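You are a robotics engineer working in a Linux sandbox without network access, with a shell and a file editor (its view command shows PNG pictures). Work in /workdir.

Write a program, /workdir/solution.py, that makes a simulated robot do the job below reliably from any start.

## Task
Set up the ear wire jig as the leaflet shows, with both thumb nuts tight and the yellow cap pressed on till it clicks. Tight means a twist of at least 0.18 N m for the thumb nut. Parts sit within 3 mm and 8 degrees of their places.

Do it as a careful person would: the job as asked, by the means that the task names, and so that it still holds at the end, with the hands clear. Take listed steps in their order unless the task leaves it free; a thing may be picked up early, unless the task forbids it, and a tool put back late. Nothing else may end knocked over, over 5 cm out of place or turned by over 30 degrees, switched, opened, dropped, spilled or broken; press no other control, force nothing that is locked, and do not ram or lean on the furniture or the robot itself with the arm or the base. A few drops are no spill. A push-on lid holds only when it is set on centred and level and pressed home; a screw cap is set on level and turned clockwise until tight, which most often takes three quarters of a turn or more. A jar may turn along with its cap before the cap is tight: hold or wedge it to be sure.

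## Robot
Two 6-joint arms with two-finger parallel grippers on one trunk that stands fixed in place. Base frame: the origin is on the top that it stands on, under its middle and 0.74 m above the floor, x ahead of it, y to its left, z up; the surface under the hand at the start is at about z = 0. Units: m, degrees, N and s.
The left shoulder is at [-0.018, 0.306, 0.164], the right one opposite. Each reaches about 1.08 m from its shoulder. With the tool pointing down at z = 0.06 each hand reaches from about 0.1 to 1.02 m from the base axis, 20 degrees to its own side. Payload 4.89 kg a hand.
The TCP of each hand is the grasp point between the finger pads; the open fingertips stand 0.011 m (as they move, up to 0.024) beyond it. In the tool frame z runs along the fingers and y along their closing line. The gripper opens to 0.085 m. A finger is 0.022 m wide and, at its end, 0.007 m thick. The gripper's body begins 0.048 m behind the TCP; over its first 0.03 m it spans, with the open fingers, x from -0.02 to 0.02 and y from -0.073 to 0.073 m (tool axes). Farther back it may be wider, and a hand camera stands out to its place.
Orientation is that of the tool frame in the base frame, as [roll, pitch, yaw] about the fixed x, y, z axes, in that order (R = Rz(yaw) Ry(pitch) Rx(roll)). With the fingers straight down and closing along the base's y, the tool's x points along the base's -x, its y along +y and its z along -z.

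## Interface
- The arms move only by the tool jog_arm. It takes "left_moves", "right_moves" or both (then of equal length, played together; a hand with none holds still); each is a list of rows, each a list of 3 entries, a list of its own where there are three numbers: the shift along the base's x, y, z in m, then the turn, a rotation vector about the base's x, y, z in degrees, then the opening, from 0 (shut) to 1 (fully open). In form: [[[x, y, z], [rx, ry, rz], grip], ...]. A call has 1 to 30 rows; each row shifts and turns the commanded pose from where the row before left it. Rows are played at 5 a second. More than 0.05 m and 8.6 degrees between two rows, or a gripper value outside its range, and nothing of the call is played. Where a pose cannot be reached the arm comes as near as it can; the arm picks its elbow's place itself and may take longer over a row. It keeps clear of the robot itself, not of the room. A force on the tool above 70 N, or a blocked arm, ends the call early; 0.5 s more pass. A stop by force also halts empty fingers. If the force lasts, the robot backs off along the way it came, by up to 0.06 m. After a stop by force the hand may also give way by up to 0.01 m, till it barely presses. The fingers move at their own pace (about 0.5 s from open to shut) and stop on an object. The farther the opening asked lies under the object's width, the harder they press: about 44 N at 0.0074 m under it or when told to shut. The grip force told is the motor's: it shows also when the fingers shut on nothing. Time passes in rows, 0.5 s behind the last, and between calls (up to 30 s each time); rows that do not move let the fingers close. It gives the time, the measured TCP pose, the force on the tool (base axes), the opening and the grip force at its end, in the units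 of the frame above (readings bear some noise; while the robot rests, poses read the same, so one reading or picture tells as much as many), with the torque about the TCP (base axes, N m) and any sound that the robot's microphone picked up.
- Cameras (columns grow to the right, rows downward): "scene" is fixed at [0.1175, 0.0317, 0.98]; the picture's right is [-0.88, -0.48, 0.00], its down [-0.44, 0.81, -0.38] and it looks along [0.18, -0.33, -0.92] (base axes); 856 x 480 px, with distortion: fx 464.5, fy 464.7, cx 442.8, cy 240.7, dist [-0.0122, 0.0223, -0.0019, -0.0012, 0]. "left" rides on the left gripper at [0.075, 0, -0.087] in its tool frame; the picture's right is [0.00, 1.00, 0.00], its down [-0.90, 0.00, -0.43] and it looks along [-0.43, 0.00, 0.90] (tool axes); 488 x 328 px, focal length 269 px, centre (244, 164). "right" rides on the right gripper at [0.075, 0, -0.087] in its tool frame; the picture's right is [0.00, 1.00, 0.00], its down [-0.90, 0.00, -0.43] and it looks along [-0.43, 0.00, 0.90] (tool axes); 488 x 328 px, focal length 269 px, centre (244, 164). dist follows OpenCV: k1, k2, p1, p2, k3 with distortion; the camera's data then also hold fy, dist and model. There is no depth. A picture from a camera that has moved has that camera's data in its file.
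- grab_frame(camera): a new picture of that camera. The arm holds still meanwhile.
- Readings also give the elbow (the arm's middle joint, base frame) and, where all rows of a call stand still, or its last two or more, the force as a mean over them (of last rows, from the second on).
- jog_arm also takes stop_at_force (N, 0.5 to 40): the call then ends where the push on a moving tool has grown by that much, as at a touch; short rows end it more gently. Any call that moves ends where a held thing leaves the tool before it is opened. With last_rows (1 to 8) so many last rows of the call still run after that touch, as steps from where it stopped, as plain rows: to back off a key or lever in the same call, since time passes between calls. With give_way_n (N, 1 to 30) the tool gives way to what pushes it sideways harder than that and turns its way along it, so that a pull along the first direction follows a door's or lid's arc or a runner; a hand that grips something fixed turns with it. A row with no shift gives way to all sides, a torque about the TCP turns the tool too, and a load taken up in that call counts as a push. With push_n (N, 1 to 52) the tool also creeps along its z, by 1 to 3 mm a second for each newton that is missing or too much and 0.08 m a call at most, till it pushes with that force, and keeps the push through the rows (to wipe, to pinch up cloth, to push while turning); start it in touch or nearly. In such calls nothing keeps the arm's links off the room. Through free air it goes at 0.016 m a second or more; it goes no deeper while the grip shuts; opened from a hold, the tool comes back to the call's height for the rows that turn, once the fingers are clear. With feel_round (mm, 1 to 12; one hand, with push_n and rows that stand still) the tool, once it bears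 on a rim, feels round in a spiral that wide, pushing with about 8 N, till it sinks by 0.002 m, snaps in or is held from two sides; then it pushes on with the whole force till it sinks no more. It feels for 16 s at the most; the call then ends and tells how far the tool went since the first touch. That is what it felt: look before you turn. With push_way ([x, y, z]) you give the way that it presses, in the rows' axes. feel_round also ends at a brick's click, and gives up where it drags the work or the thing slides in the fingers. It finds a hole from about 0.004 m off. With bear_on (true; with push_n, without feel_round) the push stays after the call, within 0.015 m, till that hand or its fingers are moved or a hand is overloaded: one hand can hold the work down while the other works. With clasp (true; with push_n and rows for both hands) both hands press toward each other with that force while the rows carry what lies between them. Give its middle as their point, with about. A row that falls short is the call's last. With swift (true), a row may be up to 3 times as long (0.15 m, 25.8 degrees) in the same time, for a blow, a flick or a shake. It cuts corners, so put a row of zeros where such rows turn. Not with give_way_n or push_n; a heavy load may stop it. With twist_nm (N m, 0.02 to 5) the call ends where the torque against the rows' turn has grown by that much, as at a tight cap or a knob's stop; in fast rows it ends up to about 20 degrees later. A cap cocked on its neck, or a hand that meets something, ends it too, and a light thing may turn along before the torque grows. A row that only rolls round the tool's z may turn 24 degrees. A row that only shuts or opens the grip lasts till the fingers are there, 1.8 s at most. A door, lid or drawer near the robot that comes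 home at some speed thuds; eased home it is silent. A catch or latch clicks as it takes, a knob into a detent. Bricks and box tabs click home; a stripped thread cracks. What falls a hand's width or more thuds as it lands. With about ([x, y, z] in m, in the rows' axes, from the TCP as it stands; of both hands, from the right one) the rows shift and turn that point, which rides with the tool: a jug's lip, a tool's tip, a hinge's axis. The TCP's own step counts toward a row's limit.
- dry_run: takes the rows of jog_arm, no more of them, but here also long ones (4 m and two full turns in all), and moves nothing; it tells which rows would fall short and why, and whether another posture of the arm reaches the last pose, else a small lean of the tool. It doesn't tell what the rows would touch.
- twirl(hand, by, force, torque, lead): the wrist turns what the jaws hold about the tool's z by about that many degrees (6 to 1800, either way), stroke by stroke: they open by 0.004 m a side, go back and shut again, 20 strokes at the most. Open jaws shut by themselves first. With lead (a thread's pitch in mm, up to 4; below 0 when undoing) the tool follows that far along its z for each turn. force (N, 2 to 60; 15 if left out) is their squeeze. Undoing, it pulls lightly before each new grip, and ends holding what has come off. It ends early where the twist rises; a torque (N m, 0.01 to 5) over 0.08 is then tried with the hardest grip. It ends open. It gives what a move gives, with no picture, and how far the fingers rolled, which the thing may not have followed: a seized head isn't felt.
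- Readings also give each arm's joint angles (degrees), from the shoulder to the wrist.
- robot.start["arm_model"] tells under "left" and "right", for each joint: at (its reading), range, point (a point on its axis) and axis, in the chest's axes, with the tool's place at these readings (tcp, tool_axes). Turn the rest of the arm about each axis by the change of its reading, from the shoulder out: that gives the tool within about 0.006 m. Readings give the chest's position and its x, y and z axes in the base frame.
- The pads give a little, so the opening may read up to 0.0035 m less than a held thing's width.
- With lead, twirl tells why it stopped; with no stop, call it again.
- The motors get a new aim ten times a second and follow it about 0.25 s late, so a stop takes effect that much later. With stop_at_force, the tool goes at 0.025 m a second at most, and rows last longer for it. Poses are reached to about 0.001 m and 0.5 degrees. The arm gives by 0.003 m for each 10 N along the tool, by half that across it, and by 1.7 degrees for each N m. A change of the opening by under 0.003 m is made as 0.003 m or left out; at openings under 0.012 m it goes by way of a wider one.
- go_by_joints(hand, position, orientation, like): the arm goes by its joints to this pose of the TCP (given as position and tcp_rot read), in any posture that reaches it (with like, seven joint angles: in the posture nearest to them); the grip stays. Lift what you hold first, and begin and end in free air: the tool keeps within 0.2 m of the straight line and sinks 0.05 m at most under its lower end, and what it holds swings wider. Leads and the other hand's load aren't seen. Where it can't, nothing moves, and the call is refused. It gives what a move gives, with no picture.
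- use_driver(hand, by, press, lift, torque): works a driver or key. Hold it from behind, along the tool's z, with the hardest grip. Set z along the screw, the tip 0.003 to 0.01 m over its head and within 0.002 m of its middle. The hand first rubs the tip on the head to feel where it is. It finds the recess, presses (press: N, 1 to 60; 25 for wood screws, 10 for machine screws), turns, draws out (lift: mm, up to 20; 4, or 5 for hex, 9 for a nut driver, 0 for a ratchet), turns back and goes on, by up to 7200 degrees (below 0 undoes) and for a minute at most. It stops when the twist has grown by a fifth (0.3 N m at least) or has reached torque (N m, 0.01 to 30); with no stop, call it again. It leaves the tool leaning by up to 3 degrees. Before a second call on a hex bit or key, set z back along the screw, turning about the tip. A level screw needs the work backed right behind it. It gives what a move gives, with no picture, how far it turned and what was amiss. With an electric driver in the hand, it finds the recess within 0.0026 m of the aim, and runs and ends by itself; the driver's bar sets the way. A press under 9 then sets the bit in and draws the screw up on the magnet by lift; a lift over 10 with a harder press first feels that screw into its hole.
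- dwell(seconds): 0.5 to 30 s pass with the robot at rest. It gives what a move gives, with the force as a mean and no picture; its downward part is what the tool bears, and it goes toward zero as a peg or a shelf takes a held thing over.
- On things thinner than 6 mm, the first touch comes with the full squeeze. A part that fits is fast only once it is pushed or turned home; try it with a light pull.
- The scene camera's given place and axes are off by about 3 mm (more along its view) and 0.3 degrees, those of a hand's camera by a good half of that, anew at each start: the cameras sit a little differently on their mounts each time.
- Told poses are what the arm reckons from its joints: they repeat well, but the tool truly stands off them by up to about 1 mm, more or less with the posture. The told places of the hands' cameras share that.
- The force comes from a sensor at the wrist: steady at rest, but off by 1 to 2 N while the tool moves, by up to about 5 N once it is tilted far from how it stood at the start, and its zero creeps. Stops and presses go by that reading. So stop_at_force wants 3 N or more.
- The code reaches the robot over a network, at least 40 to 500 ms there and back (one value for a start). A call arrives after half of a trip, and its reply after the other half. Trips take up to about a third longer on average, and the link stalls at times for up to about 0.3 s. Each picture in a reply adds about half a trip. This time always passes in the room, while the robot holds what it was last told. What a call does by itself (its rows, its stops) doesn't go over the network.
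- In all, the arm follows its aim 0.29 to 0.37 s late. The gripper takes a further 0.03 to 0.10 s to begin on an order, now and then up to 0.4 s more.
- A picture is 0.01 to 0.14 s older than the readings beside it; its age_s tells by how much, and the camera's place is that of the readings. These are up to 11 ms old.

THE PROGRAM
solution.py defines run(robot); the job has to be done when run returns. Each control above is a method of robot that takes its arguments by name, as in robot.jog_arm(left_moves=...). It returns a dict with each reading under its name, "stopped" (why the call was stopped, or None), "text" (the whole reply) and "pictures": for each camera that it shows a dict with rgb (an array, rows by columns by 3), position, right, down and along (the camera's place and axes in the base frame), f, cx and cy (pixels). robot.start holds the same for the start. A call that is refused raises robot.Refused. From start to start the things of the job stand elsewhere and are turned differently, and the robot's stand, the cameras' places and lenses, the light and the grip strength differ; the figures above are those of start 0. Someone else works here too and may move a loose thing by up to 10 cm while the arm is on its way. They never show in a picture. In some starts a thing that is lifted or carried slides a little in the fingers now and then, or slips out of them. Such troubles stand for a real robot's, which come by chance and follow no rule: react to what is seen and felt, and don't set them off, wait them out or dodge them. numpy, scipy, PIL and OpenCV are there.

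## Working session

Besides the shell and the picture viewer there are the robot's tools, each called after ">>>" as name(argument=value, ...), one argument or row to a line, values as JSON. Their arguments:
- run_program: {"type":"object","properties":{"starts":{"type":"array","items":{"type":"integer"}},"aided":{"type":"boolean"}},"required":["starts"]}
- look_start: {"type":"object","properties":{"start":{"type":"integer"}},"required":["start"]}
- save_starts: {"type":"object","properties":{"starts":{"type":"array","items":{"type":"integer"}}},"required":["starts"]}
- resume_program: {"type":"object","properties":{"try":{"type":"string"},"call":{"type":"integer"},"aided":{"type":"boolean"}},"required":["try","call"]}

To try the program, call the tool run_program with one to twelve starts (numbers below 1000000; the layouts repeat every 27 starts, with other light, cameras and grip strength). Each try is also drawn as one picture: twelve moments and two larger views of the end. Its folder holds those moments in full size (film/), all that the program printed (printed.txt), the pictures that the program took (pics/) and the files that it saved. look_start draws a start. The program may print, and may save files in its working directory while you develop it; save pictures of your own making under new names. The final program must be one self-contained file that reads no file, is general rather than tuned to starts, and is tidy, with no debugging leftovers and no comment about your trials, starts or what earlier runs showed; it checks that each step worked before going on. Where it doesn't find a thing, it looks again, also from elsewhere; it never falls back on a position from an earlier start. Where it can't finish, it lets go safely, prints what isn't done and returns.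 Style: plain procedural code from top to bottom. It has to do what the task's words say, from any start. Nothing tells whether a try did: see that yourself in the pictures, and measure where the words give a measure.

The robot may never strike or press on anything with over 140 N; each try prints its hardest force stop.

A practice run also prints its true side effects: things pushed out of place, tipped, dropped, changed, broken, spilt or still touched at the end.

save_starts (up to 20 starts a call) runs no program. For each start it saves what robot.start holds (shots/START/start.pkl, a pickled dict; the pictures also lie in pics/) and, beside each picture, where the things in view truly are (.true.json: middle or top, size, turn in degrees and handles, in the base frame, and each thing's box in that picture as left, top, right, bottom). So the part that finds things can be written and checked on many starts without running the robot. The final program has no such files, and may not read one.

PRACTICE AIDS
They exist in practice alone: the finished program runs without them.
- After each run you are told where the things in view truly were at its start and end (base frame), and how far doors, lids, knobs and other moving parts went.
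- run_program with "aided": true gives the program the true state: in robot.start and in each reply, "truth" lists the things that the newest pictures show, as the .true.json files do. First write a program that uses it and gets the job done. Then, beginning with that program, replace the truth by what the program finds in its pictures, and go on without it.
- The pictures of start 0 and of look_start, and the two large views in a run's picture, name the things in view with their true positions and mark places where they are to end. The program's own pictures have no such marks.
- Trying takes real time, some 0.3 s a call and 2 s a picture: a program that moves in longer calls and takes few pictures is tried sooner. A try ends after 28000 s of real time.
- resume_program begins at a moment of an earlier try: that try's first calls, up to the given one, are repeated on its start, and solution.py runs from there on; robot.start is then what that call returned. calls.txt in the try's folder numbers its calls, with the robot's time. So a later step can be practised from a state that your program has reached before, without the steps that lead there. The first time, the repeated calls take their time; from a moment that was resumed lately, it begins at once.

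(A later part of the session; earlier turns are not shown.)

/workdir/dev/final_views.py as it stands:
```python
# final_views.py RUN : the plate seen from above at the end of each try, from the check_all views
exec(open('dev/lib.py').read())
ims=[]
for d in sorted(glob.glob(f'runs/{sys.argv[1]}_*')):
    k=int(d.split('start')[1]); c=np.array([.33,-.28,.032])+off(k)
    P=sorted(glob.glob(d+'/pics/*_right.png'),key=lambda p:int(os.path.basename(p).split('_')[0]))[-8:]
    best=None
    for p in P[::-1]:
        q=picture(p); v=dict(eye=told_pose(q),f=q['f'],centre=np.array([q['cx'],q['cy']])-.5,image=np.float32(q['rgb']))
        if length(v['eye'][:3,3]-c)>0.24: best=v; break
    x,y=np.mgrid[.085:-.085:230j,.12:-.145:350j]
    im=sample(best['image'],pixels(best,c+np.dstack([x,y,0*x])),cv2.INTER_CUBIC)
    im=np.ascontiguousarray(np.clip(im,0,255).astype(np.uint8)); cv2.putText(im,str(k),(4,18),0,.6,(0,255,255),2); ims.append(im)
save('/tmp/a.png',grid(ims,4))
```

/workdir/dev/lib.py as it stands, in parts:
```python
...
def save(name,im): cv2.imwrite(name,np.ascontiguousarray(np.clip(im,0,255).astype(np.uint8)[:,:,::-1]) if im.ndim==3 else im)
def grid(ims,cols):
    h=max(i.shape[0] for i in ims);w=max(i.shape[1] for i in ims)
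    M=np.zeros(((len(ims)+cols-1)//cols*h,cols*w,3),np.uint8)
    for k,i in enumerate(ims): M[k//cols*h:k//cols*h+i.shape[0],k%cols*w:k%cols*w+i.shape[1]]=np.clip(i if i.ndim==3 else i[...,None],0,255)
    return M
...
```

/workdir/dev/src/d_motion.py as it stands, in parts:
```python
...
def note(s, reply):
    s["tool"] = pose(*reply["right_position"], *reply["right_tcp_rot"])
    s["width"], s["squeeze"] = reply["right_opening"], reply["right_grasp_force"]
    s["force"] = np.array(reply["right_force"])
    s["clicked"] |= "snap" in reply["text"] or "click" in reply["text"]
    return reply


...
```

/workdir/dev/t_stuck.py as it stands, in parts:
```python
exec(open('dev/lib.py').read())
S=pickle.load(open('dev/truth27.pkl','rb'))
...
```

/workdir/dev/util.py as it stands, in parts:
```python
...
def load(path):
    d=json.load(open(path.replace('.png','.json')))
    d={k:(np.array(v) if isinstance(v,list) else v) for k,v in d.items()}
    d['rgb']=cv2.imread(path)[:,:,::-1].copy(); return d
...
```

View /tmp/a.png

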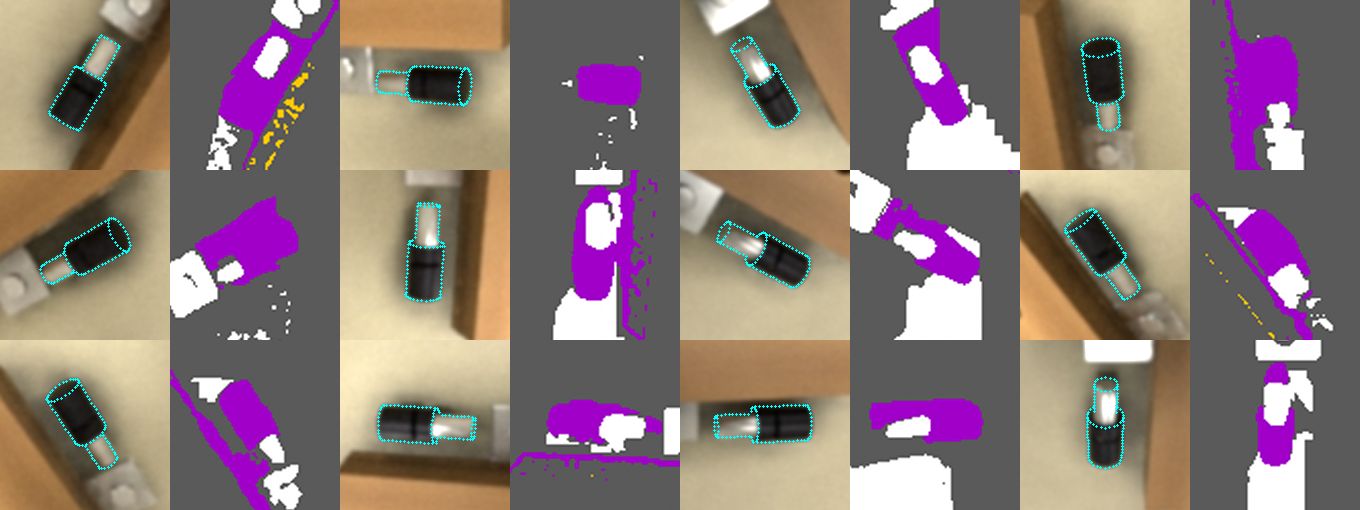

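>>> run_program(
  starts=[306,307,308,309,310,311,312,313,314,315,316,317],
)

```text
start 306: the program ran to its end; ended at 1353 s after 683 calls; force stops 0; side effects: none; picture: runs/068_start306/film.png
truly, at the start (base frame, m): large former middle [0.418, -0.577, 0.017], turned -77.0 degrees; small former middle [0.354, -0.938, 0.017], turned -173.0 degrees; stop peg middle [0.14, -0.71, 0.017], turned 156.0 degrees; stop peg middle [0.21, -0.865, 0.017], turned -25.0 degrees; wire guide middle [0.143, -0.621, 0.006], turned -5.0 degrees; bending lever middle [0.258, -0.419, 0.013], turned -165.0 degrees; nylon roller middle [0.229, -0.554, 0.007], turned -179.0 degrees; thumb nut middle [0.263, -0.263, 0.008], turned -144.0 degrees; thumb nut middle [0.449, -0.471, 0.008], turned -47.0 degrees; pivot cap middle [0.193, -0.307, 0.008], turned 74.0 degrees; ladybird spot middle [0.491, -0.092, 0.007], turned 90.0 degrees; ladybird collar middle [0.427, -0.07, 0.006], turned -90.0 degrees; ladybird spot middle [0.491, -0.04, 0.007], turned 90.0 degrees; ladybird eye middle [0.491, -0.144, 0.007], turned 90.0 degrees; ladybird head middle [0.427, -0.175, 0.006], turned -90.0 degrees; ladybird eye middle [0.491, -0.194, 0.007], turned 90.0 degrees
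truly, at the end (base frame, m): large former middle [0.304, -0.614, 0.023], turned 4.0 degrees; small former middle [0.339, -0.58, 0.023], turned 113.0 degrees; stop peg middle [0.339, -0.648, 0.023], turned -160.0 degrees; stop peg middle [0.304, -0.546, 0.023], turned 168.0 degrees; stop peg middle [0.304, -0.648, 0.023], turned -26.0 degrees; wire guide middle [0.317, -0.498, 0.026], turned 90.0 degrees; bending lever middle [0.377, -0.623, 0.033], turned -90.0 degrees; nylon roller middle [0.377, -0.592, 0.039], turned 109.0 degrees; thumb nut middle [0.351, -0.498, 0.039], turned -171.0 degrees; thumb nut middle [0.283, -0.498, 0.039], turned -84.0 degrees; pivot cap middle [0.377, -0.546, 0.04], turned 89.0 degrees; right wing case middle [0.312, -0.163, 0.006], turned -90.0 degrees; ladybird head middle [0.427, -0.175, 0.006], turned -90.0 degrees; ladybird leg middle [0.444, 0.408, 0.005], turned 0.0 degrees; left wing case middle [0.312, -0.067, 0.006], turned -90.0 degrees; ladybird leg middle [0.444, 0.361, 0.005], turned 0.0 degrees
A thumb nut is tightened to 0.31 N m.
A thumb nut is tightened to 0.31 N m.
Trying the bending lever again: the fingers did not close on the bending lever.
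Trying the large former again: stopped in row 4 (right hand): the held thing left the tool; the commanded pose is now the measured one.
The jig is set up.

start 307: the program ran to its end; ended at 1828 s after 752 calls; force stops 0; side effects: none; picture: runs/068_start307/film.png
truly, at the start (base frame, m): large former middle [0.504, -0.766, 0.017], turned -147.0 degrees; small former middle [0.225, -0.661, 0.017], turned 154.0 degrees; stop peg middle [0.314, -0.847, 0.017], turned -120.0 degrees; stop peg middle [0.138, -0.834, 0.017], turned 121.0 degrees; stop peg middle [0.446, -0.641, 0.017], turned -85.0 degrees; wire guide middle [0.179, -0.489, 0.006], turned 119.0 degrees; bending lever middle [0.459, -0.495, 0.013], turned -102.0 degrees; nylon roller middle [0.487, -0.313, 0.007], turned -110.0 degrees; thumb nut middle [0.368, -0.203, 0.008], turned -138.0 degrees; thumb nut middle [0.332, -0.313, 0.008], turned 162.0 degrees; pivot cap middle [0.276, -0.333, 0.008], turned -1.0 degrees; ladybird head middle [0.427, -0.075, 0.006], turned -90.0 degrees; right wing case middle [0.312, -0.063, 0.006], turned -90.0 degrees; ladybird collar middle [0.426, 0.03, 0.006], turned -90.0 degrees; ladybird eye middle [0.491, -0.044, 0.007], turned 90.0 degrees; ladybird eye middle [0.491, -0.094, 0.007], turned 90.0 degrees
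truly, at the end (base frame, m): large former middle [0.305, -0.514, 0.023], turned -147.0 degrees; small former middle [0.338, -0.48, 0.023], turned -160.0 degrees; stop peg middle [0.339, -0.548, 0.023], turned 166.0 degrees; stop peg middle [0.304, -0.548, 0.023], turned -119.0 degrees; stop peg middle [0.304, -0.446, 0.023], turned -70.0 degrees; wire guide middle [0.317, -0.398, 0.026], turned 90.0 degrees; bending lever middle [0.378, -0.522, 0.033], turned -90.0 degrees; nylon roller middle [0.378, -0.491, 0.039], turned -140.0 degrees; thumb nut middle [0.283, -0.398, 0.039], turned 178.0 degrees; thumb nut middle [0.351, -0.398, 0.039], turned 160.0 degrees; pivot cap middle [0.377, -0.446, 0.04], turned 44.0 degrees; right wing case middle [0.312, -0.063, 0.006], turned -90.0 degrees; ladybird head middle [0.427, -0.075, 0.006], turned -90.0 degrees
Trying the wire guide again: the fingers did not close on the wire guide.
Trying the wire guide again: the wire guide does not sit in its place.
A thumb nut is tightened to 0.40 N m.
A thumb nut is tightened to 0.40 N m.
The jig is set up.

start 308: the program ran to its end; ended at 1244 s after 551 calls; force stops 0; side effects: none; picture: runs/068_start308/film.png
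truly, at the start (base frame, m): large former middle [0.471, -0.761, 0.017], turned 175.0 degrees; small former middle [0.344, -0.309, 0.017], turned -86.0 degrees; stop peg middle [0.233, -0.683, 0.017], turned 24.0 degrees; stop peg middle [0.407, -0.643, 0.017], turned -102.0 degrees; stop peg middle [0.17, -0.625, 0.017], turned 99.0 degrees; wire guide middle [0.163, -0.525, 0.006], turned -158.0 degrees; bending lever middle [0.225, -0.275, 0.013], turned 178.0 degrees; nylon roller middle [0.259, -0.208, 0.007], turned 98.0 degrees; thumb nut middle [0.226, -0.323, 0.008], turned 141.0 degrees; thumb nut middle [0.383, -0.137, 0.008], turned 62.0 degrees; pivot cap middle [0.396, -0.296, 0.008], turned 86.0 degrees; ladybird spot middle [0.491, 0.008, 0.007], turned 90.0 degrees; ladybird eye middle [0.491, -0.044, 0.007], turned 90.0 degrees; ladybird collar middle [0.426, 0.03, 0.006], turned -90.0 degrees; ladybird spot middle [0.491, 0.06, 0.007], turned 90.0 degrees; ladybird head middle [0.427, -0.075, 0.006], turned -90.0 degrees
truly, at the end (base frame, m): large former middle [0.304, -0.514, 0.023], turned 176.0 degrees; small former middle [0.338, -0.479, 0.023], turned -115.0 degrees; stop peg middle [0.304, -0.548, 0.023], turned 129.0 degrees; stop peg middle [0.305, -0.446, 0.023], turned -87.0 degrees; stop peg middle [0.339, -0.547, 0.023], turned 24.0 degrees; wire guide middle [0.318, -0.398, 0.026], turned -90.0 degrees; bending lever middle [0.378, -0.523, 0.033], turned -90.0 degrees; nylon roller middle [0.378, -0.492, 0.039], turned 38.0 degrees; thumb nut middle [0.351, -0.398, 0.039], turned 124.0 degrees; thumb nut middle [0.283, -0.398, 0.039], turned -12.0 degrees; pivot cap middle [0.377, -0.446, 0.04], turned 57.0 degrees; leaflet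 middle [0.58, -0.378, 0.133], turned -103.0 degrees; right wing case middle [0.312, -0.063, 0.006], turned -90.0 degrees; ladybird head middle [0.427, -0.075, 0.006], turned -90.0 degrees
A thumb nut is tightened to 0.40 N m.
A thumb nut is tightened to 0.40 N m.
The jig is set up.

start 309: the program ran to its end; ended at 1234 s after 616 calls; force stops 0; side effects: none; picture: runs/068_start309/film.png
truly, at the start (base frame, m): large former middle [0.462, -0.48, 0.017], turned 144.0 degrees; stop peg middle [0.327, -0.115, 0.017], turned -136.0 degrees; stop peg middle [0.367, -0.422, 0.017], turned 20.0 degrees; wire guide middle [0.435, -0.161, 0.006], turned -98.0 degrees; bending lever middle [0.452, -0.351, 0.013], turned -107.0 degrees; nylon roller middle [0.201, -0.081, 0.007], turned 55.0 degrees; thumb nut middle [0.139, -0.296, 0.008], turned -42.0 degrees; thumb nut middle [0.476, -0.102, 0.008], turned -82.0 degrees; pivot cap middle [0.195, -0.266, 0.008], turned 52.0 degrees; leaflet middle [0.615, -0.31, 0.133], turned -89.0 degrees; ladybird eye middle [0.491, 0.106, 0.007], turned 90.0 degrees; ladybird head middle [0.427, 0.125, 0.006], turned -90.0 degrees; ladybird eye middle [0.491, 0.156, 0.007], turned 90.0 degrees; ladybird spot middle [0.491, 0.208, 0.007], turned 90.0 degrees; right wing case middle [0.312, 0.137, 0.006], turned -90.0 degrees
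truly, at the end (base frame, m): large former middle [0.304, -0.314, 0.023], turned 99.0 degrees; small former middle [0.338, -0.28, 0.023], turned -67.0 degrees; stop peg middle [0.338, -0.348, 0.023], turned -76.0 degrees; stop peg middle [0.305, -0.246, 0.023], turned -67.0 degrees; stop peg middle [0.305, -0.348, 0.023], turned 20.0 degrees; wire guide middle [0.317, -0.198, 0.026], turned -90.0 degrees; bending lever middle [0.378, -0.322, 0.033], turned -90.0 degrees; nylon roller middle [0.377, -0.29, 0.039], turned 10.0 degrees; thumb nut middle [0.283, -0.198, 0.039], turned 21.0 degrees; thumb nut middle [0.351, -0.198, 0.039], turned -95.0 degrees; pivot cap middle [0.377, -0.246, 0.04], turned 83.0 degrees; leaflet middle [0.63, 0.43, 0.133], turned -90.0 degrees; leaflet middle [0.615, -0.31, 0.133], turned -89.0 degrees
A thumb nut is tightened to 0.40 N m.
A thumb nut is tightened to 0.40 N m.
Trying the bending lever again: the bending lever is no longer where it was.
The jig is set up.

start 310: the program ran to its end; ended at 1205 s after 588 calls; force stops 0; side effects: none; picture: runs/068_start310/film.png
truly, at the start (base frame, m): large former middle [0.418, -0.766, 0.017], turned 164.0 degrees; small former middle [0.458, -0.584, 0.017], turned -13.0 degrees; stop peg middle [0.361, -0.793, 0.017], turned 77.0 degrees; stop peg middle [0.442, -0.491, 0.017], turned 138.0 degrees; wire guide middle [0.29, -0.227, 0.006], turned 85.0 degrees; bending lever middle [0.223, -0.365, 0.013], turned -107.0 degrees; nylon roller middle [0.422, -0.189, 0.007], turned 152.0 degrees; thumb nut middle [0.426, -0.3, 0.008], turned 116.0 degrees; thumb nut middle [0.445, -0.413, 0.008], turned 68.0 degrees; pivot cap middle [0.151, -0.144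, 0.008], turned 122.0 degrees; ladybird eye middle [0.491, -0.044, 0.007], turned 90.0 degrees; ladybird eye middle [0.491, 0.006, 0.007], turned 90.0 degrees; ladybird head middle [0.427, -0.025, 0.006], turned -90.0 degrees; ladybird spot middle [0.491, 0.058, 0.007], turned 90.0 degrees; leaflet middle [0.615, -0.43, 0.133], turned -90.0 degrees; ladybird collar middle [0.426, 0.08, 0.006], turned -90.0 degrees
truly, at the end (base frame, m): large former middle [0.305, -0.464, 0.023], turned 180.0 degrees; small former middle [0.338, -0.43, 0.023], turned 3.0 degrees; stop peg middle [0.339, -0.498, 0.023], turned 17.0 degrees; stop peg middle [0.305, -0.396, 0.023], turned 138.0 degrees; stop peg middle [0.304, -0.498, 0.023], turned 12.0 degrees; wire guide middle [0.317, -0.348, 0.026], turned 90.0 degrees; bending lever middle [0.378, -0.472, 0.033], turned -89.0 degrees; nylon roller middle [0.378, -0.44, 0.039], turned 109.0 degrees; thumb nut middle [0.351, -0.348, 0.039], turned 103.0 degrees; thumb nut middle [0.283, -0.348, 0.039], turned 57.0 degrees; pivot cap middle [0.377, -0.396, 0.04], turned 61.0 degrees; ladybird leg middle [0.444, 0.511, 0.005], turned 0.0 degrees; ladybird feeler middle [0.456, 0.452, 0.005], turned 0.0 degrees; ladybird leg middle [0.444, 0.558, 0.005], turned 0.0 degrees; ladybird feeler middle [0.366, 0.452, 0.005], turned 0.0 degrees; ladybird leg middle [0.334, 0.511, 0.005], turned 0.0 degrees
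A thumb nut is tightened to 0.40 N m.
A thumb nut is tightened to 0.40 N m.
The jig is set up.

start 311: the program ran to its end; ended at 1164 s after 543 calls; force stops 0; side effects: none; picture: runs/068_start311/film.png
truly, at the start (base frame, m): large former middle [0.464, -0.513, 0.017], turned -4.0 degrees; small former middle [0.257, -0.606, 0.017], turned -42.0 degrees; stop peg middle [0.126, -0.244, 0.017], turned 68.0 degrees; stop peg middle [0.224, -0.314, 0.017], turned 4.0 degrees; stop peg middle [0.489, -0.632, 0.017], turned -48.0 degrees; wire guide middle [0.073, 0.078, 0.006], turned -95.0 degrees; bending lever middle [0.393, -0.432, 0.013], turned 173.0 degrees; thumb nut middle [0.221, -0.136, 0.008], turned 139.0 degrees; thumb nut middle [0.21, -0.215, 0.008], turned 88.0 degrees; pivot cap middle [0.232, 0.035, 0.008], turned 44.0 degrees; ladybird eye middle [0.491, 0.106, 0.007], turned 90.0 degrees; leaflet middle [0.605, -0.341, 0.133], turned -88.0 degrees; ladybird head middle [0.427, 0.125, 0.006], turned -90.0 degrees; ladybird eye middle [0.491, 0.156, 0.007], turned 90.0 degrees; right wing case middle [0.312, 0.137, 0.006], turned -90.0 degrees
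truly, at the end (base frame, m): large former middle [0.304, -0.314, 0.023], turned -50.0 degrees; small former middle [0.338, -0.28, 0.023], turned -102.0 degrees; stop peg middle [0.339, -0.347, 0.023], turned 83.0 degrees; stop peg middle [0.305, -0.246, 0.023], turned -41.0 degrees; stop peg middle [0.304, -0.348, 0.023], turned -33.0 degrees; wire guide middle [0.317, -0.198, 0.026], turned -90.0 degrees; bending lever middle [0.377, -0.322, 0.033], turned -90.0 degrees; nylon roller middle [0.377, -0.29, 0.039], turned 29.0 degrees; thumb nut middle [0.351, -0.198, 0.039], turned 123.0 degrees; thumb nut middle [0.283, -0.198, 0.039], turned 69.0 degrees; pivot cap middle [0.377, -0.246, 0.04], turned -4.0 degrees; leaflet middle [0.63, 0.43, 0.133], turned -90.0 degrees; leaf plaque middle [0.373, 0.43, 0.018], turned -90.0 degrees; ladybird feeler middle [0.456, 0.602, 0.005], turned 0.0 degrees; leaflet middle [0.605, -0.341, 0.133], turned -88.0 degrees
A thumb nut is tightened to 0.40 N m.
A thumb nut is tightened to 0.40 N m.
The jig is set up.

start 312: the program ran to its end; ended at 2042 s after 811 calls; force stops 0; side effects: none; picture: runs/068_start312/film.png
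truly, at the start (base frame, m): large former middle [0.365, -0.693, 0.017], turned 91.0 degrees; small former middle [0.173, -0.502, 0.017], turned -23.0 degrees; stop peg middle [0.436, -0.457, 0.017], turned 69.0 degrees; stop peg middle [0.436, -0.563, 0.017], turned 52.0 degrees; stop peg middle [0.36, -0.577, 0.006], turned 86.0 degrees; wire guide middle [0.235, -0.183, 0.006], turned -13.0 degrees; bending lever middle [0.391, -0.379, 0.013], turned -93.0 degrees; nylon roller middle [0.38, -0.174, 0.007], turned -129.0 degrees; thumb nut middle [0.318, -0.207, 0.008], turned 48.0 degrees; thumb nut middle [0.428, -0.191, 0.008], turned -161.0 degrees; pivot cap middle [0.131, -0.262, 0.008], turned -55.0 degrees; ladybird eye middle [0.441, 0.006, 0.007], turned 90.0 degrees; leaflet middle [0.567, -0.307, 0.133], turned -88.0 degrees; ladybird eye middle [0.441, 0.056, 0.007], turned 90.0 degrees; ladybird head middle [0.377, 0.025, 0.006], turned -90.0 degrees; ladybird spot middle [0.441, 0.108, 0.007], turned 90.0 degrees
truly, at the end (base frame, m): large former middle [0.254, -0.414, 0.023], turned -109.0 degrees; small former middle [0.288, -0.38, 0.023], turned -8.0 degrees; stop peg middle [0.254, -0.346, 0.023], turned 40.0 degrees; stop peg middle [0.288, -0.448, 0.023], turned 36.0 degrees; stop peg middle [0.254, -0.448, 0.023], turned 132.0 degrees; wire guide middle [0.267, -0.298, 0.026], turned -90.0 degrees; bending lever middle [0.328, -0.423, 0.033], turned -90.0 degrees; nylon roller middle [0.328, -0.391, 0.039], turned -165.0 degrees; thumb nut middle [0.233, -0.298, 0.039], turned -104.0 degrees; thumb nut middle [0.301, -0.298, 0.04], turned -170.0 degrees; pivot cap middle [0.327, -0.346, 0.04], turned -25.0 degrees; leaflet middle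 [0.58, 0.33, 0.133], turned -90.0 degrees; leaflet middle [0.567, -0.307, 0.133], turned -88.0 degrees
Trying the thumb nut again: stopped in row 5 (right hand): the held thing left the tool; the commanded pose is now the measured one.
A thumb nut is tightened to 0.30 N m.
A thumb nut is tightened to 0.30 N m.
Trying the bending lever again: the bending lever did not come along.
The jig is set up.

start 313: the program ran to its end; ended at 1312 s after 606 calls; force stops 0; side effects: none; picture: runs/068_start313/film.png
truly, at the start (base frame, m): large former middle [0.43, -0.339, 0.017], turned -92.0 degrees; small former middle [0.382, -0.427, 0.017], turned -177.0 degrees; stop peg middle [0.414, -0.605, 0.017], turned 102.0 degrees; stop peg middle [0.138, -0.288, 0.017], turned -61.0 degrees; wire guide middle [0.391, 0.031, 0.006], turned 175.0 degrees; bending lever middle [0.461, -0.289, 0.013], turned -90.0 degrees; nylon roller middle [0.294, -0.091, 0.007], turned -137.0 degrees; thumb nut middle [0.435, -0.109, 0.008], turned -134.0 degrees; thumb nut middle [0.214, -0.335, 0.008], turned -164.0 degrees; pivot cap middle [0.349, -0.086, 0.008], turned -134.0 degrees; leaflet middle [0.595, -0.34, 0.133], turned -93.0 degrees; ladybird head middle [0.427, 0.125, 0.006], turned -90.0 degrees; ladybird eye middle [0.491, 0.106, 0.007], turned 90.0 degrees; right wing case middle [0.312, 0.137, 0.006], turned -90.0 degrees; ladybird eye middle [0.491, 0.156, 0.007], turned 90.0 degrees; ladybird spot middle [0.491, 0.208, 0.007], turned 90.0 degrees
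truly, at the end (base frame, m): large former middle [0.304, -0.314, 0.023], turned 115.0 degrees; small former middle [0.338, -0.28, 0.023], turned -147.0 degrees; stop peg middle [0.305, -0.348, 0.023], turned 102.0 degrees; stop peg middle [0.304, -0.246, 0.023], turned -46.0 degrees; stop peg middle [0.339, -0.348, 0.023], turned 35.0 degrees; wire guide middle [0.317, -0.198, 0.026], turned 90.0 degrees; bending lever middle [0.378, -0.322, 0.033], turned -89.0 degrees; nylon roller middle [0.377, -0.29, 0.039], turned -166.0 degrees; thumb nut middle [0.351, -0.198, 0.039], turned -158.0 degrees; thumb nut middle [0.283, -0.198, 0.039], turned 147.0 degrees; pivot cap middle [0.377, -0.246, 0.04], turned -163.0 degrees; leaflet middle [0.63, 0.43, 0.133], turned -90.0 degrees; leaf plaque middle [0.373, 0.43, 0.018], turned -90.0 degrees; leaflet middle [0.595, -0.34, 0.133], turned -93.0 degrees
Trying the thumb nut again: the thumb nut is no longer where it was.
A thumb nut is tightened to 0.40 N m.
A thumb nut is tightened to 0.40 N m.
The jig is set up.

start 314: the program ran to its end; ended at 1233 s after 605 calls; force stops 0; side effects: none; picture: runs/068_start314/film.png
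truly, at the start (base frame, m): large former middle [0.455, -0.83, 0.017], turned -3.0 degrees; small former middle [0.493, -0.596, 0.017], turned -105.0 degrees; stop peg middle [0.482, -0.516, 0.017], turned -85.0 degrees; stop peg middle [0.218, -0.595, 0.017], turned 24.0 degrees; wire guide middle [0.433, -0.203, 0.006], turned 156.0 degrees; bending lever middle [0.443, -0.481, 0.013], turned -92.0 degrees; nylon roller middle [0.458, -0.317, 0.007], turned 112.0 degrees; thumb nut middle [0.396, -0.305, 0.008], turned -46.0 degrees; thumb nut middle [0.194, -0.53, 0.008], turned 152.0 degrees; pivot cap middle [0.136, -0.304, 0.008], turned -6.0 degrees; ladybird head middle [0.427, -0.075, 0.006], turned -90.0 degrees; right wing case middle [0.312, -0.063, 0.006], turned -90.0 degrees; ladybird collar middle [0.426, 0.03, 0.006], turned -90.0 degrees; ladybird eye middle [0.491, -0.044, 0.007], turned 90.0 degrees; ladybird eye middle [0.491, -0.094, 0.007], turned 90.0 degrees; left wing case middle [0.312, 0.033, 0.006], turned -90.0 degrees
truly, at the end (base frame, m): large former middle [0.304, -0.514, 0.023], turned 12.0 degrees; small former middle [0.338, -0.48, 0.023], turned -105.0 degrees; stop peg middle [0.304, -0.446, 0.023], turned -97.0 degrees; stop peg middle [0.338, -0.548, 0.023], turned -126.0 degrees; stop peg middle [0.305, -0.548, 0.023], turned -51.0 degrees; wire guide middle [0.317, -0.398, 0.026], turned 90.0 degrees; bending lever middle [0.377, -0.522, 0.033], turned -90.0 degrees; nylon roller middle [0.377, -0.491, 0.039], turned 82.0 degrees; thumb nut middle [0.351, -0.398, 0.039], turned -64.0 degrees; thumb nut middle [0.283, -0.398, 0.039], turned -159.0 degrees; pivot cap middle [0.377, -0.446, 0.04], turned 8.0 degrees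; right wing case middle [0.312, -0.063, 0.006], turned -90.0 degrees; ladybird head middle [0.427, -0.075, 0.006], turned -90.0 degrees
Trying the thumb nut again: the fingers did not close on the thumb nut.
A thumb nut is tightened to 0.36 N m.
A thumb nut is tightened to 0.35 N m.
The jig is set up.

start 315: the program ran to its end; ended at 1424 s after 742 calls; force stops 0; side effects: none; picture: runs/068_start315/film.png
truly, at the start (base frame, m): large former middle [0.452, -0.859, 0.017], turned -5.0 degrees; small former middle [0.121, -0.788, 0.017], turned 147.0 degrees; stop peg middle [0.347, -0.945, 0.017], turned -132.0 degrees; stop peg middle [0.206, -0.652, 0.017], turned -28.0 degrees; stop peg middle [0.217, -0.686, 0.017], turned 167.0 degrees; wire guide middle [0.227, -0.392, 0.006], turned 84.0 degrees; bending lever middle [0.427, -0.64, 0.013], turned -96.0 degrees; nylon roller middle [0.439, -0.508, 0.007], turned 30.0 degrees; thumb nut middle [0.191, -0.162, 0.008], turned 31.0 degrees; thumb nut middle [0.368, -0.391, 0.008], turned -66.0 degrees; pivot cap middle [0.247, -0.344, 0.008], turned -62.0 degrees; leaflet middle [0.63, 0.13, 0.133], turned -90.0 degrees; ladybird spot middle [0.491, -0.04, 0.007], turned 90.0 degrees; ladybird spot middle [0.491, -0.092, 0.007], turned 90.0 degrees; ladybird collar middle [0.427, -0.07, 0.006], turned -90.0 degrees; ladybird eye middle [0.491, -0.144, 0.007], turned 90.0 degrees
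truly, at the end (base frame, m): large former middle [0.305, -0.614, 0.023], turned -10.0 degrees; small former middle [0.339, -0.579, 0.023], turned 86.0 degrees; stop peg middle [0.305, -0.648, 0.023], turned 107.0 degrees; stop peg middle [0.339, -0.648, 0.023], turned 1.0 degrees; stop peg middle [0.304, -0.546, 0.023], turned -163.0 degrees; wire guide middle [0.317, -0.497, 0.026], turned 90.0 degrees; bending lever middle [0.377, -0.623, 0.033], turned -90.0 degrees; nylon roller middle [0.377, -0.591, 0.039], turned 17.0 degrees; thumb nut middle [0.283, -0.498, 0.039], turned -71.0 degrees; thumb nut middle [0.351, -0.498, 0.039], turned -80.0 degrees; pivot cap middle [0.377, -0.546, 0.04], turned -33.0 degrees; right wing case middle [0.312, -0.163, 0.006], turned -90.0 degrees; ladybird head middle [0.427, -0.175, 0.006], turned -90.0 degrees; left wing case middle [0.312, -0.067, 0.006], turned -90.0 degrees; ladybird leg middle [0.444, 0.361, 0.005], turned 0.0 degrees; ladybird eye middle [0.491, -0.194, 0.007], turned 90.0 degrees
A thumb nut is tightened to 0.40 N m.
A thumb nut is tightened to 0.40 N m.
Trying the bending lever again: the bending lever is no longer where it was.
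Trying the bending lever again: the bending lever did not come along.
Trying the bending lever again: the bending lever did not come along.
The jig is set up.

start 316: the program ran to its end; ended at 1275 s after 628 calls; force stops 0; side effects: none; picture: runs/068_start316/film.png
truly, at the start (base frame, m): large former middle [0.32, -0.69, 0.017], turned 116.0 degrees; small former middle [0.235, -0.651, 0.011], turned 106.0 degrees; stop peg middle [0.368, -0.651, 0.017], turned -32.0 degrees; stop peg middle [0.23, -0.267, 0.006], turned 91.0 degrees; stop peg middle [0.195, -0.361, 0.017], turned -95.0 degrees; wire guide middle [0.182, -0.081, 0.006], turned -161.0 degrees; bending lever middle [0.462, -0.274, 0.013], turned -86.0 degrees; nylon roller middle [0.451, -0.021, 0.007], turned 160.0 degrees; thumb nut middle [0.391, -0.18, 0.008], turned 161.0 degrees; thumb nut middle [0.422, -0.112, 0.008], turned -34.0 degrees; pivot cap middle [0.175, -0.178, 0.008], turned 11.0 degrees; leaflet middle [0.613, -0.288, 0.133], turned -93.0 degrees; ladybird eye middle [0.491, 0.056, 0.007], turned 90.0 degrees; ladybird eye middle [0.491, 0.106, 0.007], turned 90.0 degrees; ladybird head middle [0.427, 0.075, 0.006], turned -90.0 degrees; ladybird spot middle [0.491, 0.158, 0.007], turned 90.0 degrees
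truly, at the end (base frame, m): large former middle [0.305, -0.364, 0.023], turned 70.0 degrees; small former middle [0.338, -0.33, 0.023], turned -116.0 degrees; stop peg middle [0.304, -0.398, 0.023], turned 97.0 degrees; stop peg middle [0.338, -0.398, 0.023], turned -79.0 degrees; stop peg middle [0.305, -0.296, 0.023], turned -95.0 degrees; wire guide middle [0.318, -0.248, 0.026], turned 90.0 degrees; bending lever middle [0.378, -0.373, 0.033], turned -90.0 degrees; nylon roller middle [0.378, -0.341, 0.039], turned 114.0 degrees; thumb nut middle [0.283, -0.248, 0.039], turned 134.0 degrees; thumb nut middle [0.351, -0.248, 0.039], turned -48.0 degrees; pivot cap middle [0.377, -0.296, 0.04], turned -32.0 degrees; leaflet middle [0.63, 0.38, 0.133], turned -90.0 degrees; leaf plaque middle [0.373, 0.38, 0.018], turned -90.0 degrees; leaflet middle [0.613, -0.288, 0.133], turned -93.0 degrees
A thumb nut is tightened to 0.40 N m.
A thumb nut is tightened to 0.40 N m.
The jig is set up.

start 317: the program ran to its end; ended at 1180 s after 573 calls; force stops 0; side effects: none; picture: runs/068_start317/film.png
truly, at the start (base frame, m): large former middle [0.168, -0.312, 0.017], turned 84.0 degrees; small former middle [0.416, -0.561, 0.011], turned -90.0 degrees; stop peg middle [0.448, -0.344, 0.017], turned -130.0 degrees; stop peg middle [0.344, -0.634, 0.017], turned 31.0 degrees; stop peg middle [0.438, -0.453, 0.017], turned -7.0 degrees; wire guide middle [0.352, -0.109, 0.006], turned -1.0 degrees; bending lever middle [0.416, 0.031, 0.013], turned 176.0 degrees; thumb nut middle [0.244, -0.014, 0.008], turned -64.0 degrees; thumb nut middle [0.408, -0.067, 0.008], turned -36.0 degrees; pivot cap middle [0.08, 0.003, 0.008],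 turned 93.0 degrees; leaflet middle [0.592, -0.303, 0.133], turned -91.0 degrees; ladybird eye middle [0.491, 0.106, 0.007], turned 90.0 degrees; ladybird eye middle [0.491, 0.156, 0.007], turned 90.0 degrees; ladybird head middle [0.427, 0.125, 0.006], turned -90.0 degrees; ladybird spot middle [0.491, 0.208, 0.007], turned 90.0 degrees; right wing case middle [0.312, 0.137, 0.006], turned -90.0 degrees
truly, at the end (base frame, m): large former middle [0.304, -0.314, 0.023], turned 99.0 degrees; small former middle [0.338, -0.28, 0.023], turned -19.0 degrees; stop peg middle [0.339, -0.348, 0.023], turned -161.0 degrees; stop peg middle [0.304, -0.246, 0.023], turned -45.0 degrees; stop peg middle [0.304, -0.348, 0.023], turned -22.0 degrees; wire guide middle [0.317, -0.198, 0.026], turned -90.0 degrees; bending lever middle [0.377, -0.322, 0.033], turned -90.0 degrees; nylon roller middle [0.378, -0.29, 0.039], turned -170.0 degrees; thumb nut middle [0.283, -0.198, 0.039], turned -104.0 degrees; thumb nut middle [0.351, -0.198, 0.04], turned -46.0 degrees; pivot cap middle [0.377, -0.246, 0.04], turned -132.0 degrees; leaflet middle [0.63, 0.43, 0.133], turned -90.0 degrees; leaflet middle [0.592, -0.303, 0.133], turned -91.0 degrees
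A thumb nut is tightened to 0.30 N m.
A thumb nut is tightened to 0.30 N m.
The jig is set up.
```

```bash
cd /workdir; python dev/final_views.py 068; python - <<'E'
import pickle,glob,json
d=pickle.load(open('dev/truth27.pkl','rb'))
print([ (t['name'],t['centre'],t.get('yaw')) for t in d[11][1] if t['name']=='leaflet'])
E
ls -d runs/*_start{11,38,65,92,119,146,173,200,227,254,281,308} 2>/dev/null
```

```text
[('leaflet', [0.58, -0.378, 0.133], -103.0)]
runs/011_start11
runs/017_start119
runs/024_start173
runs/025_start200
runs/042_start227
runs/050_start254
runs/056_start281
runs/068_start308
```

View /tmp/a.png

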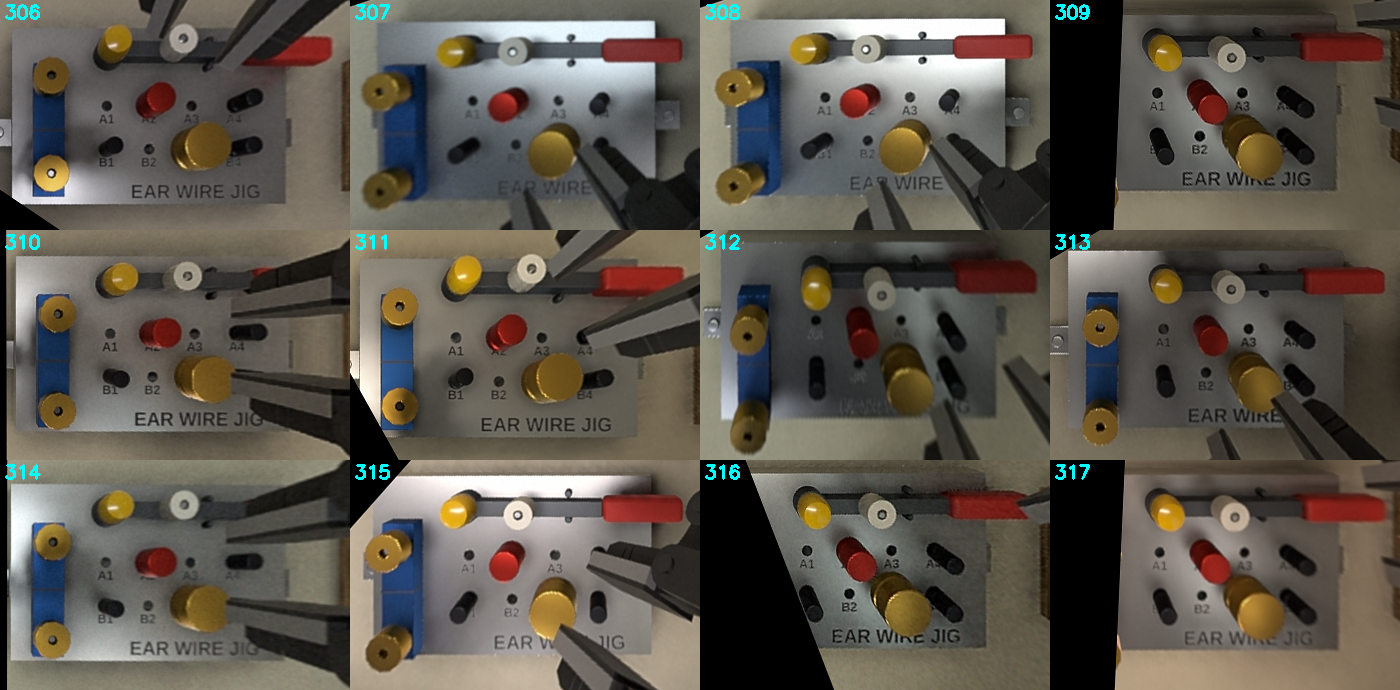

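View /workdir/runs/068_start308/film.png

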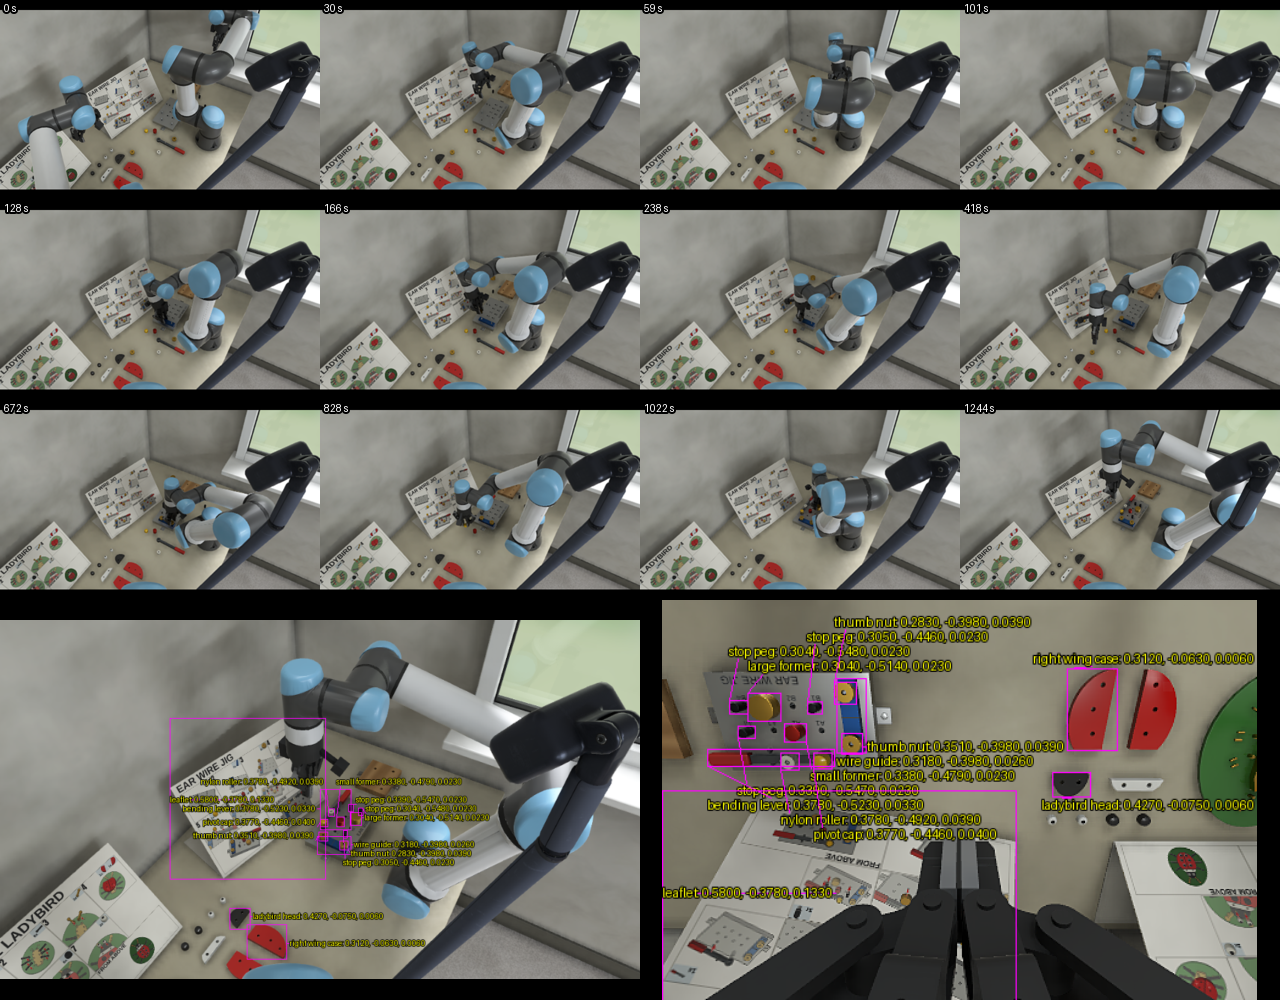

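```bash
cd /workdir && grep -n twirl runs/068_start307/calls.txt | head -2; cat > /tmp/c.py <<'E'
exec(open('dev/lib.py').read())
P={int(os.path.basename(p).split('_')[0]):p for p in glob.glob('runs/068_start307/pics/*_right.png')}
N=[n for n in sorted(P) if 45<n<175]; print(N)
ims=[]
for n in N[:42]:
    im=np.ascontiguousarray(cv2.resize(cv2.imread(P[n])[:,:,::-1],(214,144),interpolation=cv2.INTER_AREA)); cv2.putText(im,str(n),(2,12),0,.45,(0,255,255),1); ims.append(im)
save('/tmp/a.png',grid(ims,7))
E
python /tmp/c.py
```

```text
249:249 540.1 s twirl
256:256 603.5 s twirl
[49, 52, 56, 60, 64, 68, 73, 86, 89, 93, 96, 100, 103, 107, 110, 114, 117, 122, 131, 142, 145, 149, 152, 156, 159, 162, 165, 169, 173]
```

View /tmp/a.png

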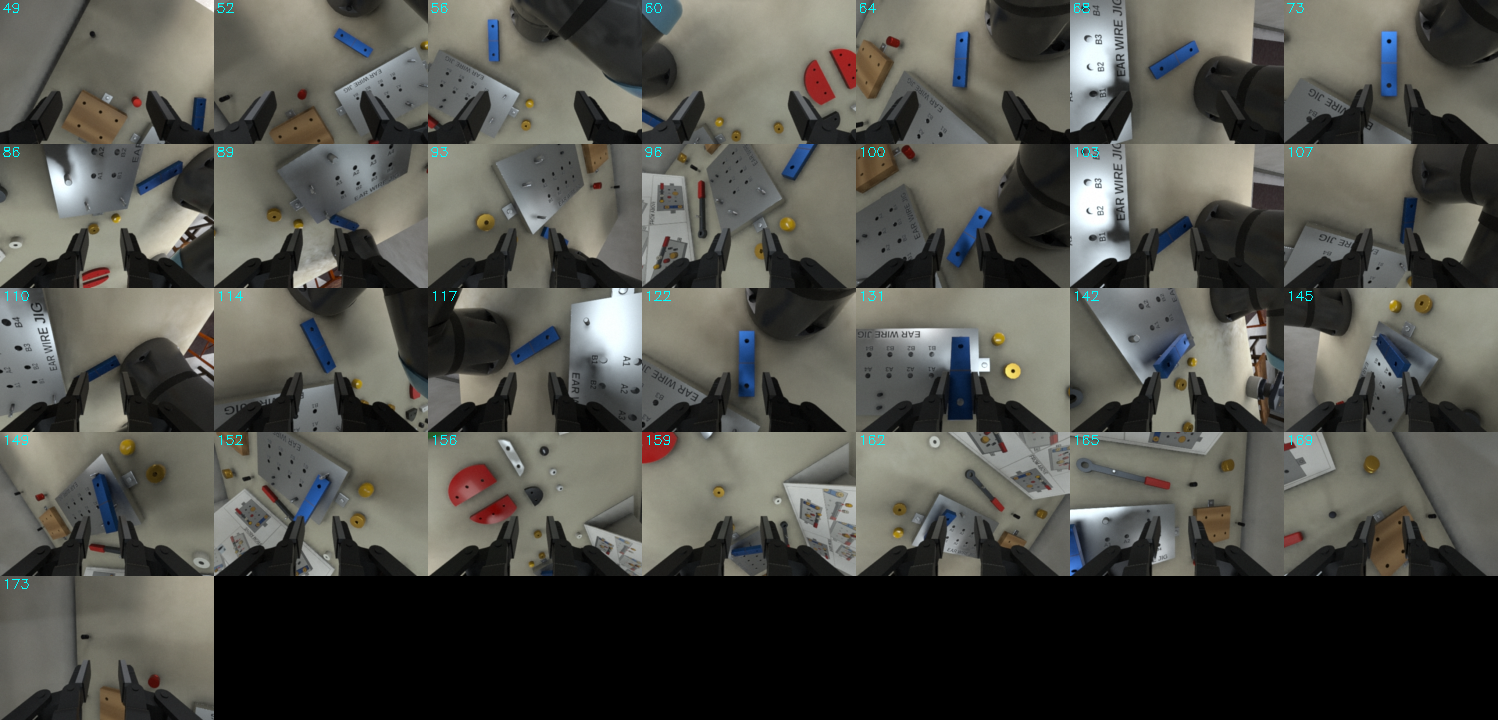

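```bash
cd /workdir && sed -n 122,143p runs/068_start307/calls.txt | awk '{printf "%s:%s:%s ", $1,$2,substr($4,1,3)}'; cat > /tmp/c.py <<'E'
exec(open('dev/lib.py').read())
P={int(os.path.basename(p).split('_')[0]):p for p in glob.glob('runs/068_start307/pics/*_right.png')}
print([n for n in sorted(P) if 175<n<235])
ims=[]
for n in [131,142,149]+[n for n in sorted(P) if 204<n<222][:3]:
    im=np.float32(cv2.imread(P[n])[:,:,::-1]); im=np.ascontiguousarray(np.uint8(255*(im/255)**.7)); cv2.putText(im,str(n),(2,12),0,.45,(0,255,255),1); ims.append(im)
    print(n,json.load(open(P[n][:-3]+'json'))['position'])
save('/tmp/a.png',grid(ims,3))
E
python /tmp/c.py
```

```text
122:234.6:gra 123:235.2:dry 124:238.7:jog 125:239.1:gra 126:240.0:dry 127:245.9:jog 128:246.3:gra 129:246.9:dry 130:249.6:jog 131:250.1:gra 132:250.7:dry 133:253.4:jog 134:253.8:gra 135:254.4:dry 136:257.1:jog 137:257.6:gra 138:258.2:dry 139:260.8:jog 140:261.2:gra 141:261.9:dry 142:269.0:jog 143:270.8:jog [179, 182, 185, 188, 193, 196, 199, 203, 206, 209, 213, 216, 221, 229, 232, 234]
131 [0.3298, -0.3971, 0.2128]
142 [0.4384, -0.4688, 0.1954]
149 [0.3174, -0.2561, 0.193]
206 [0.3254, -0.5178, 0.2193]
209 [0.4281, -0.4162, 0.218]
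213 [0.326, -0.3129, 0.2184]
```

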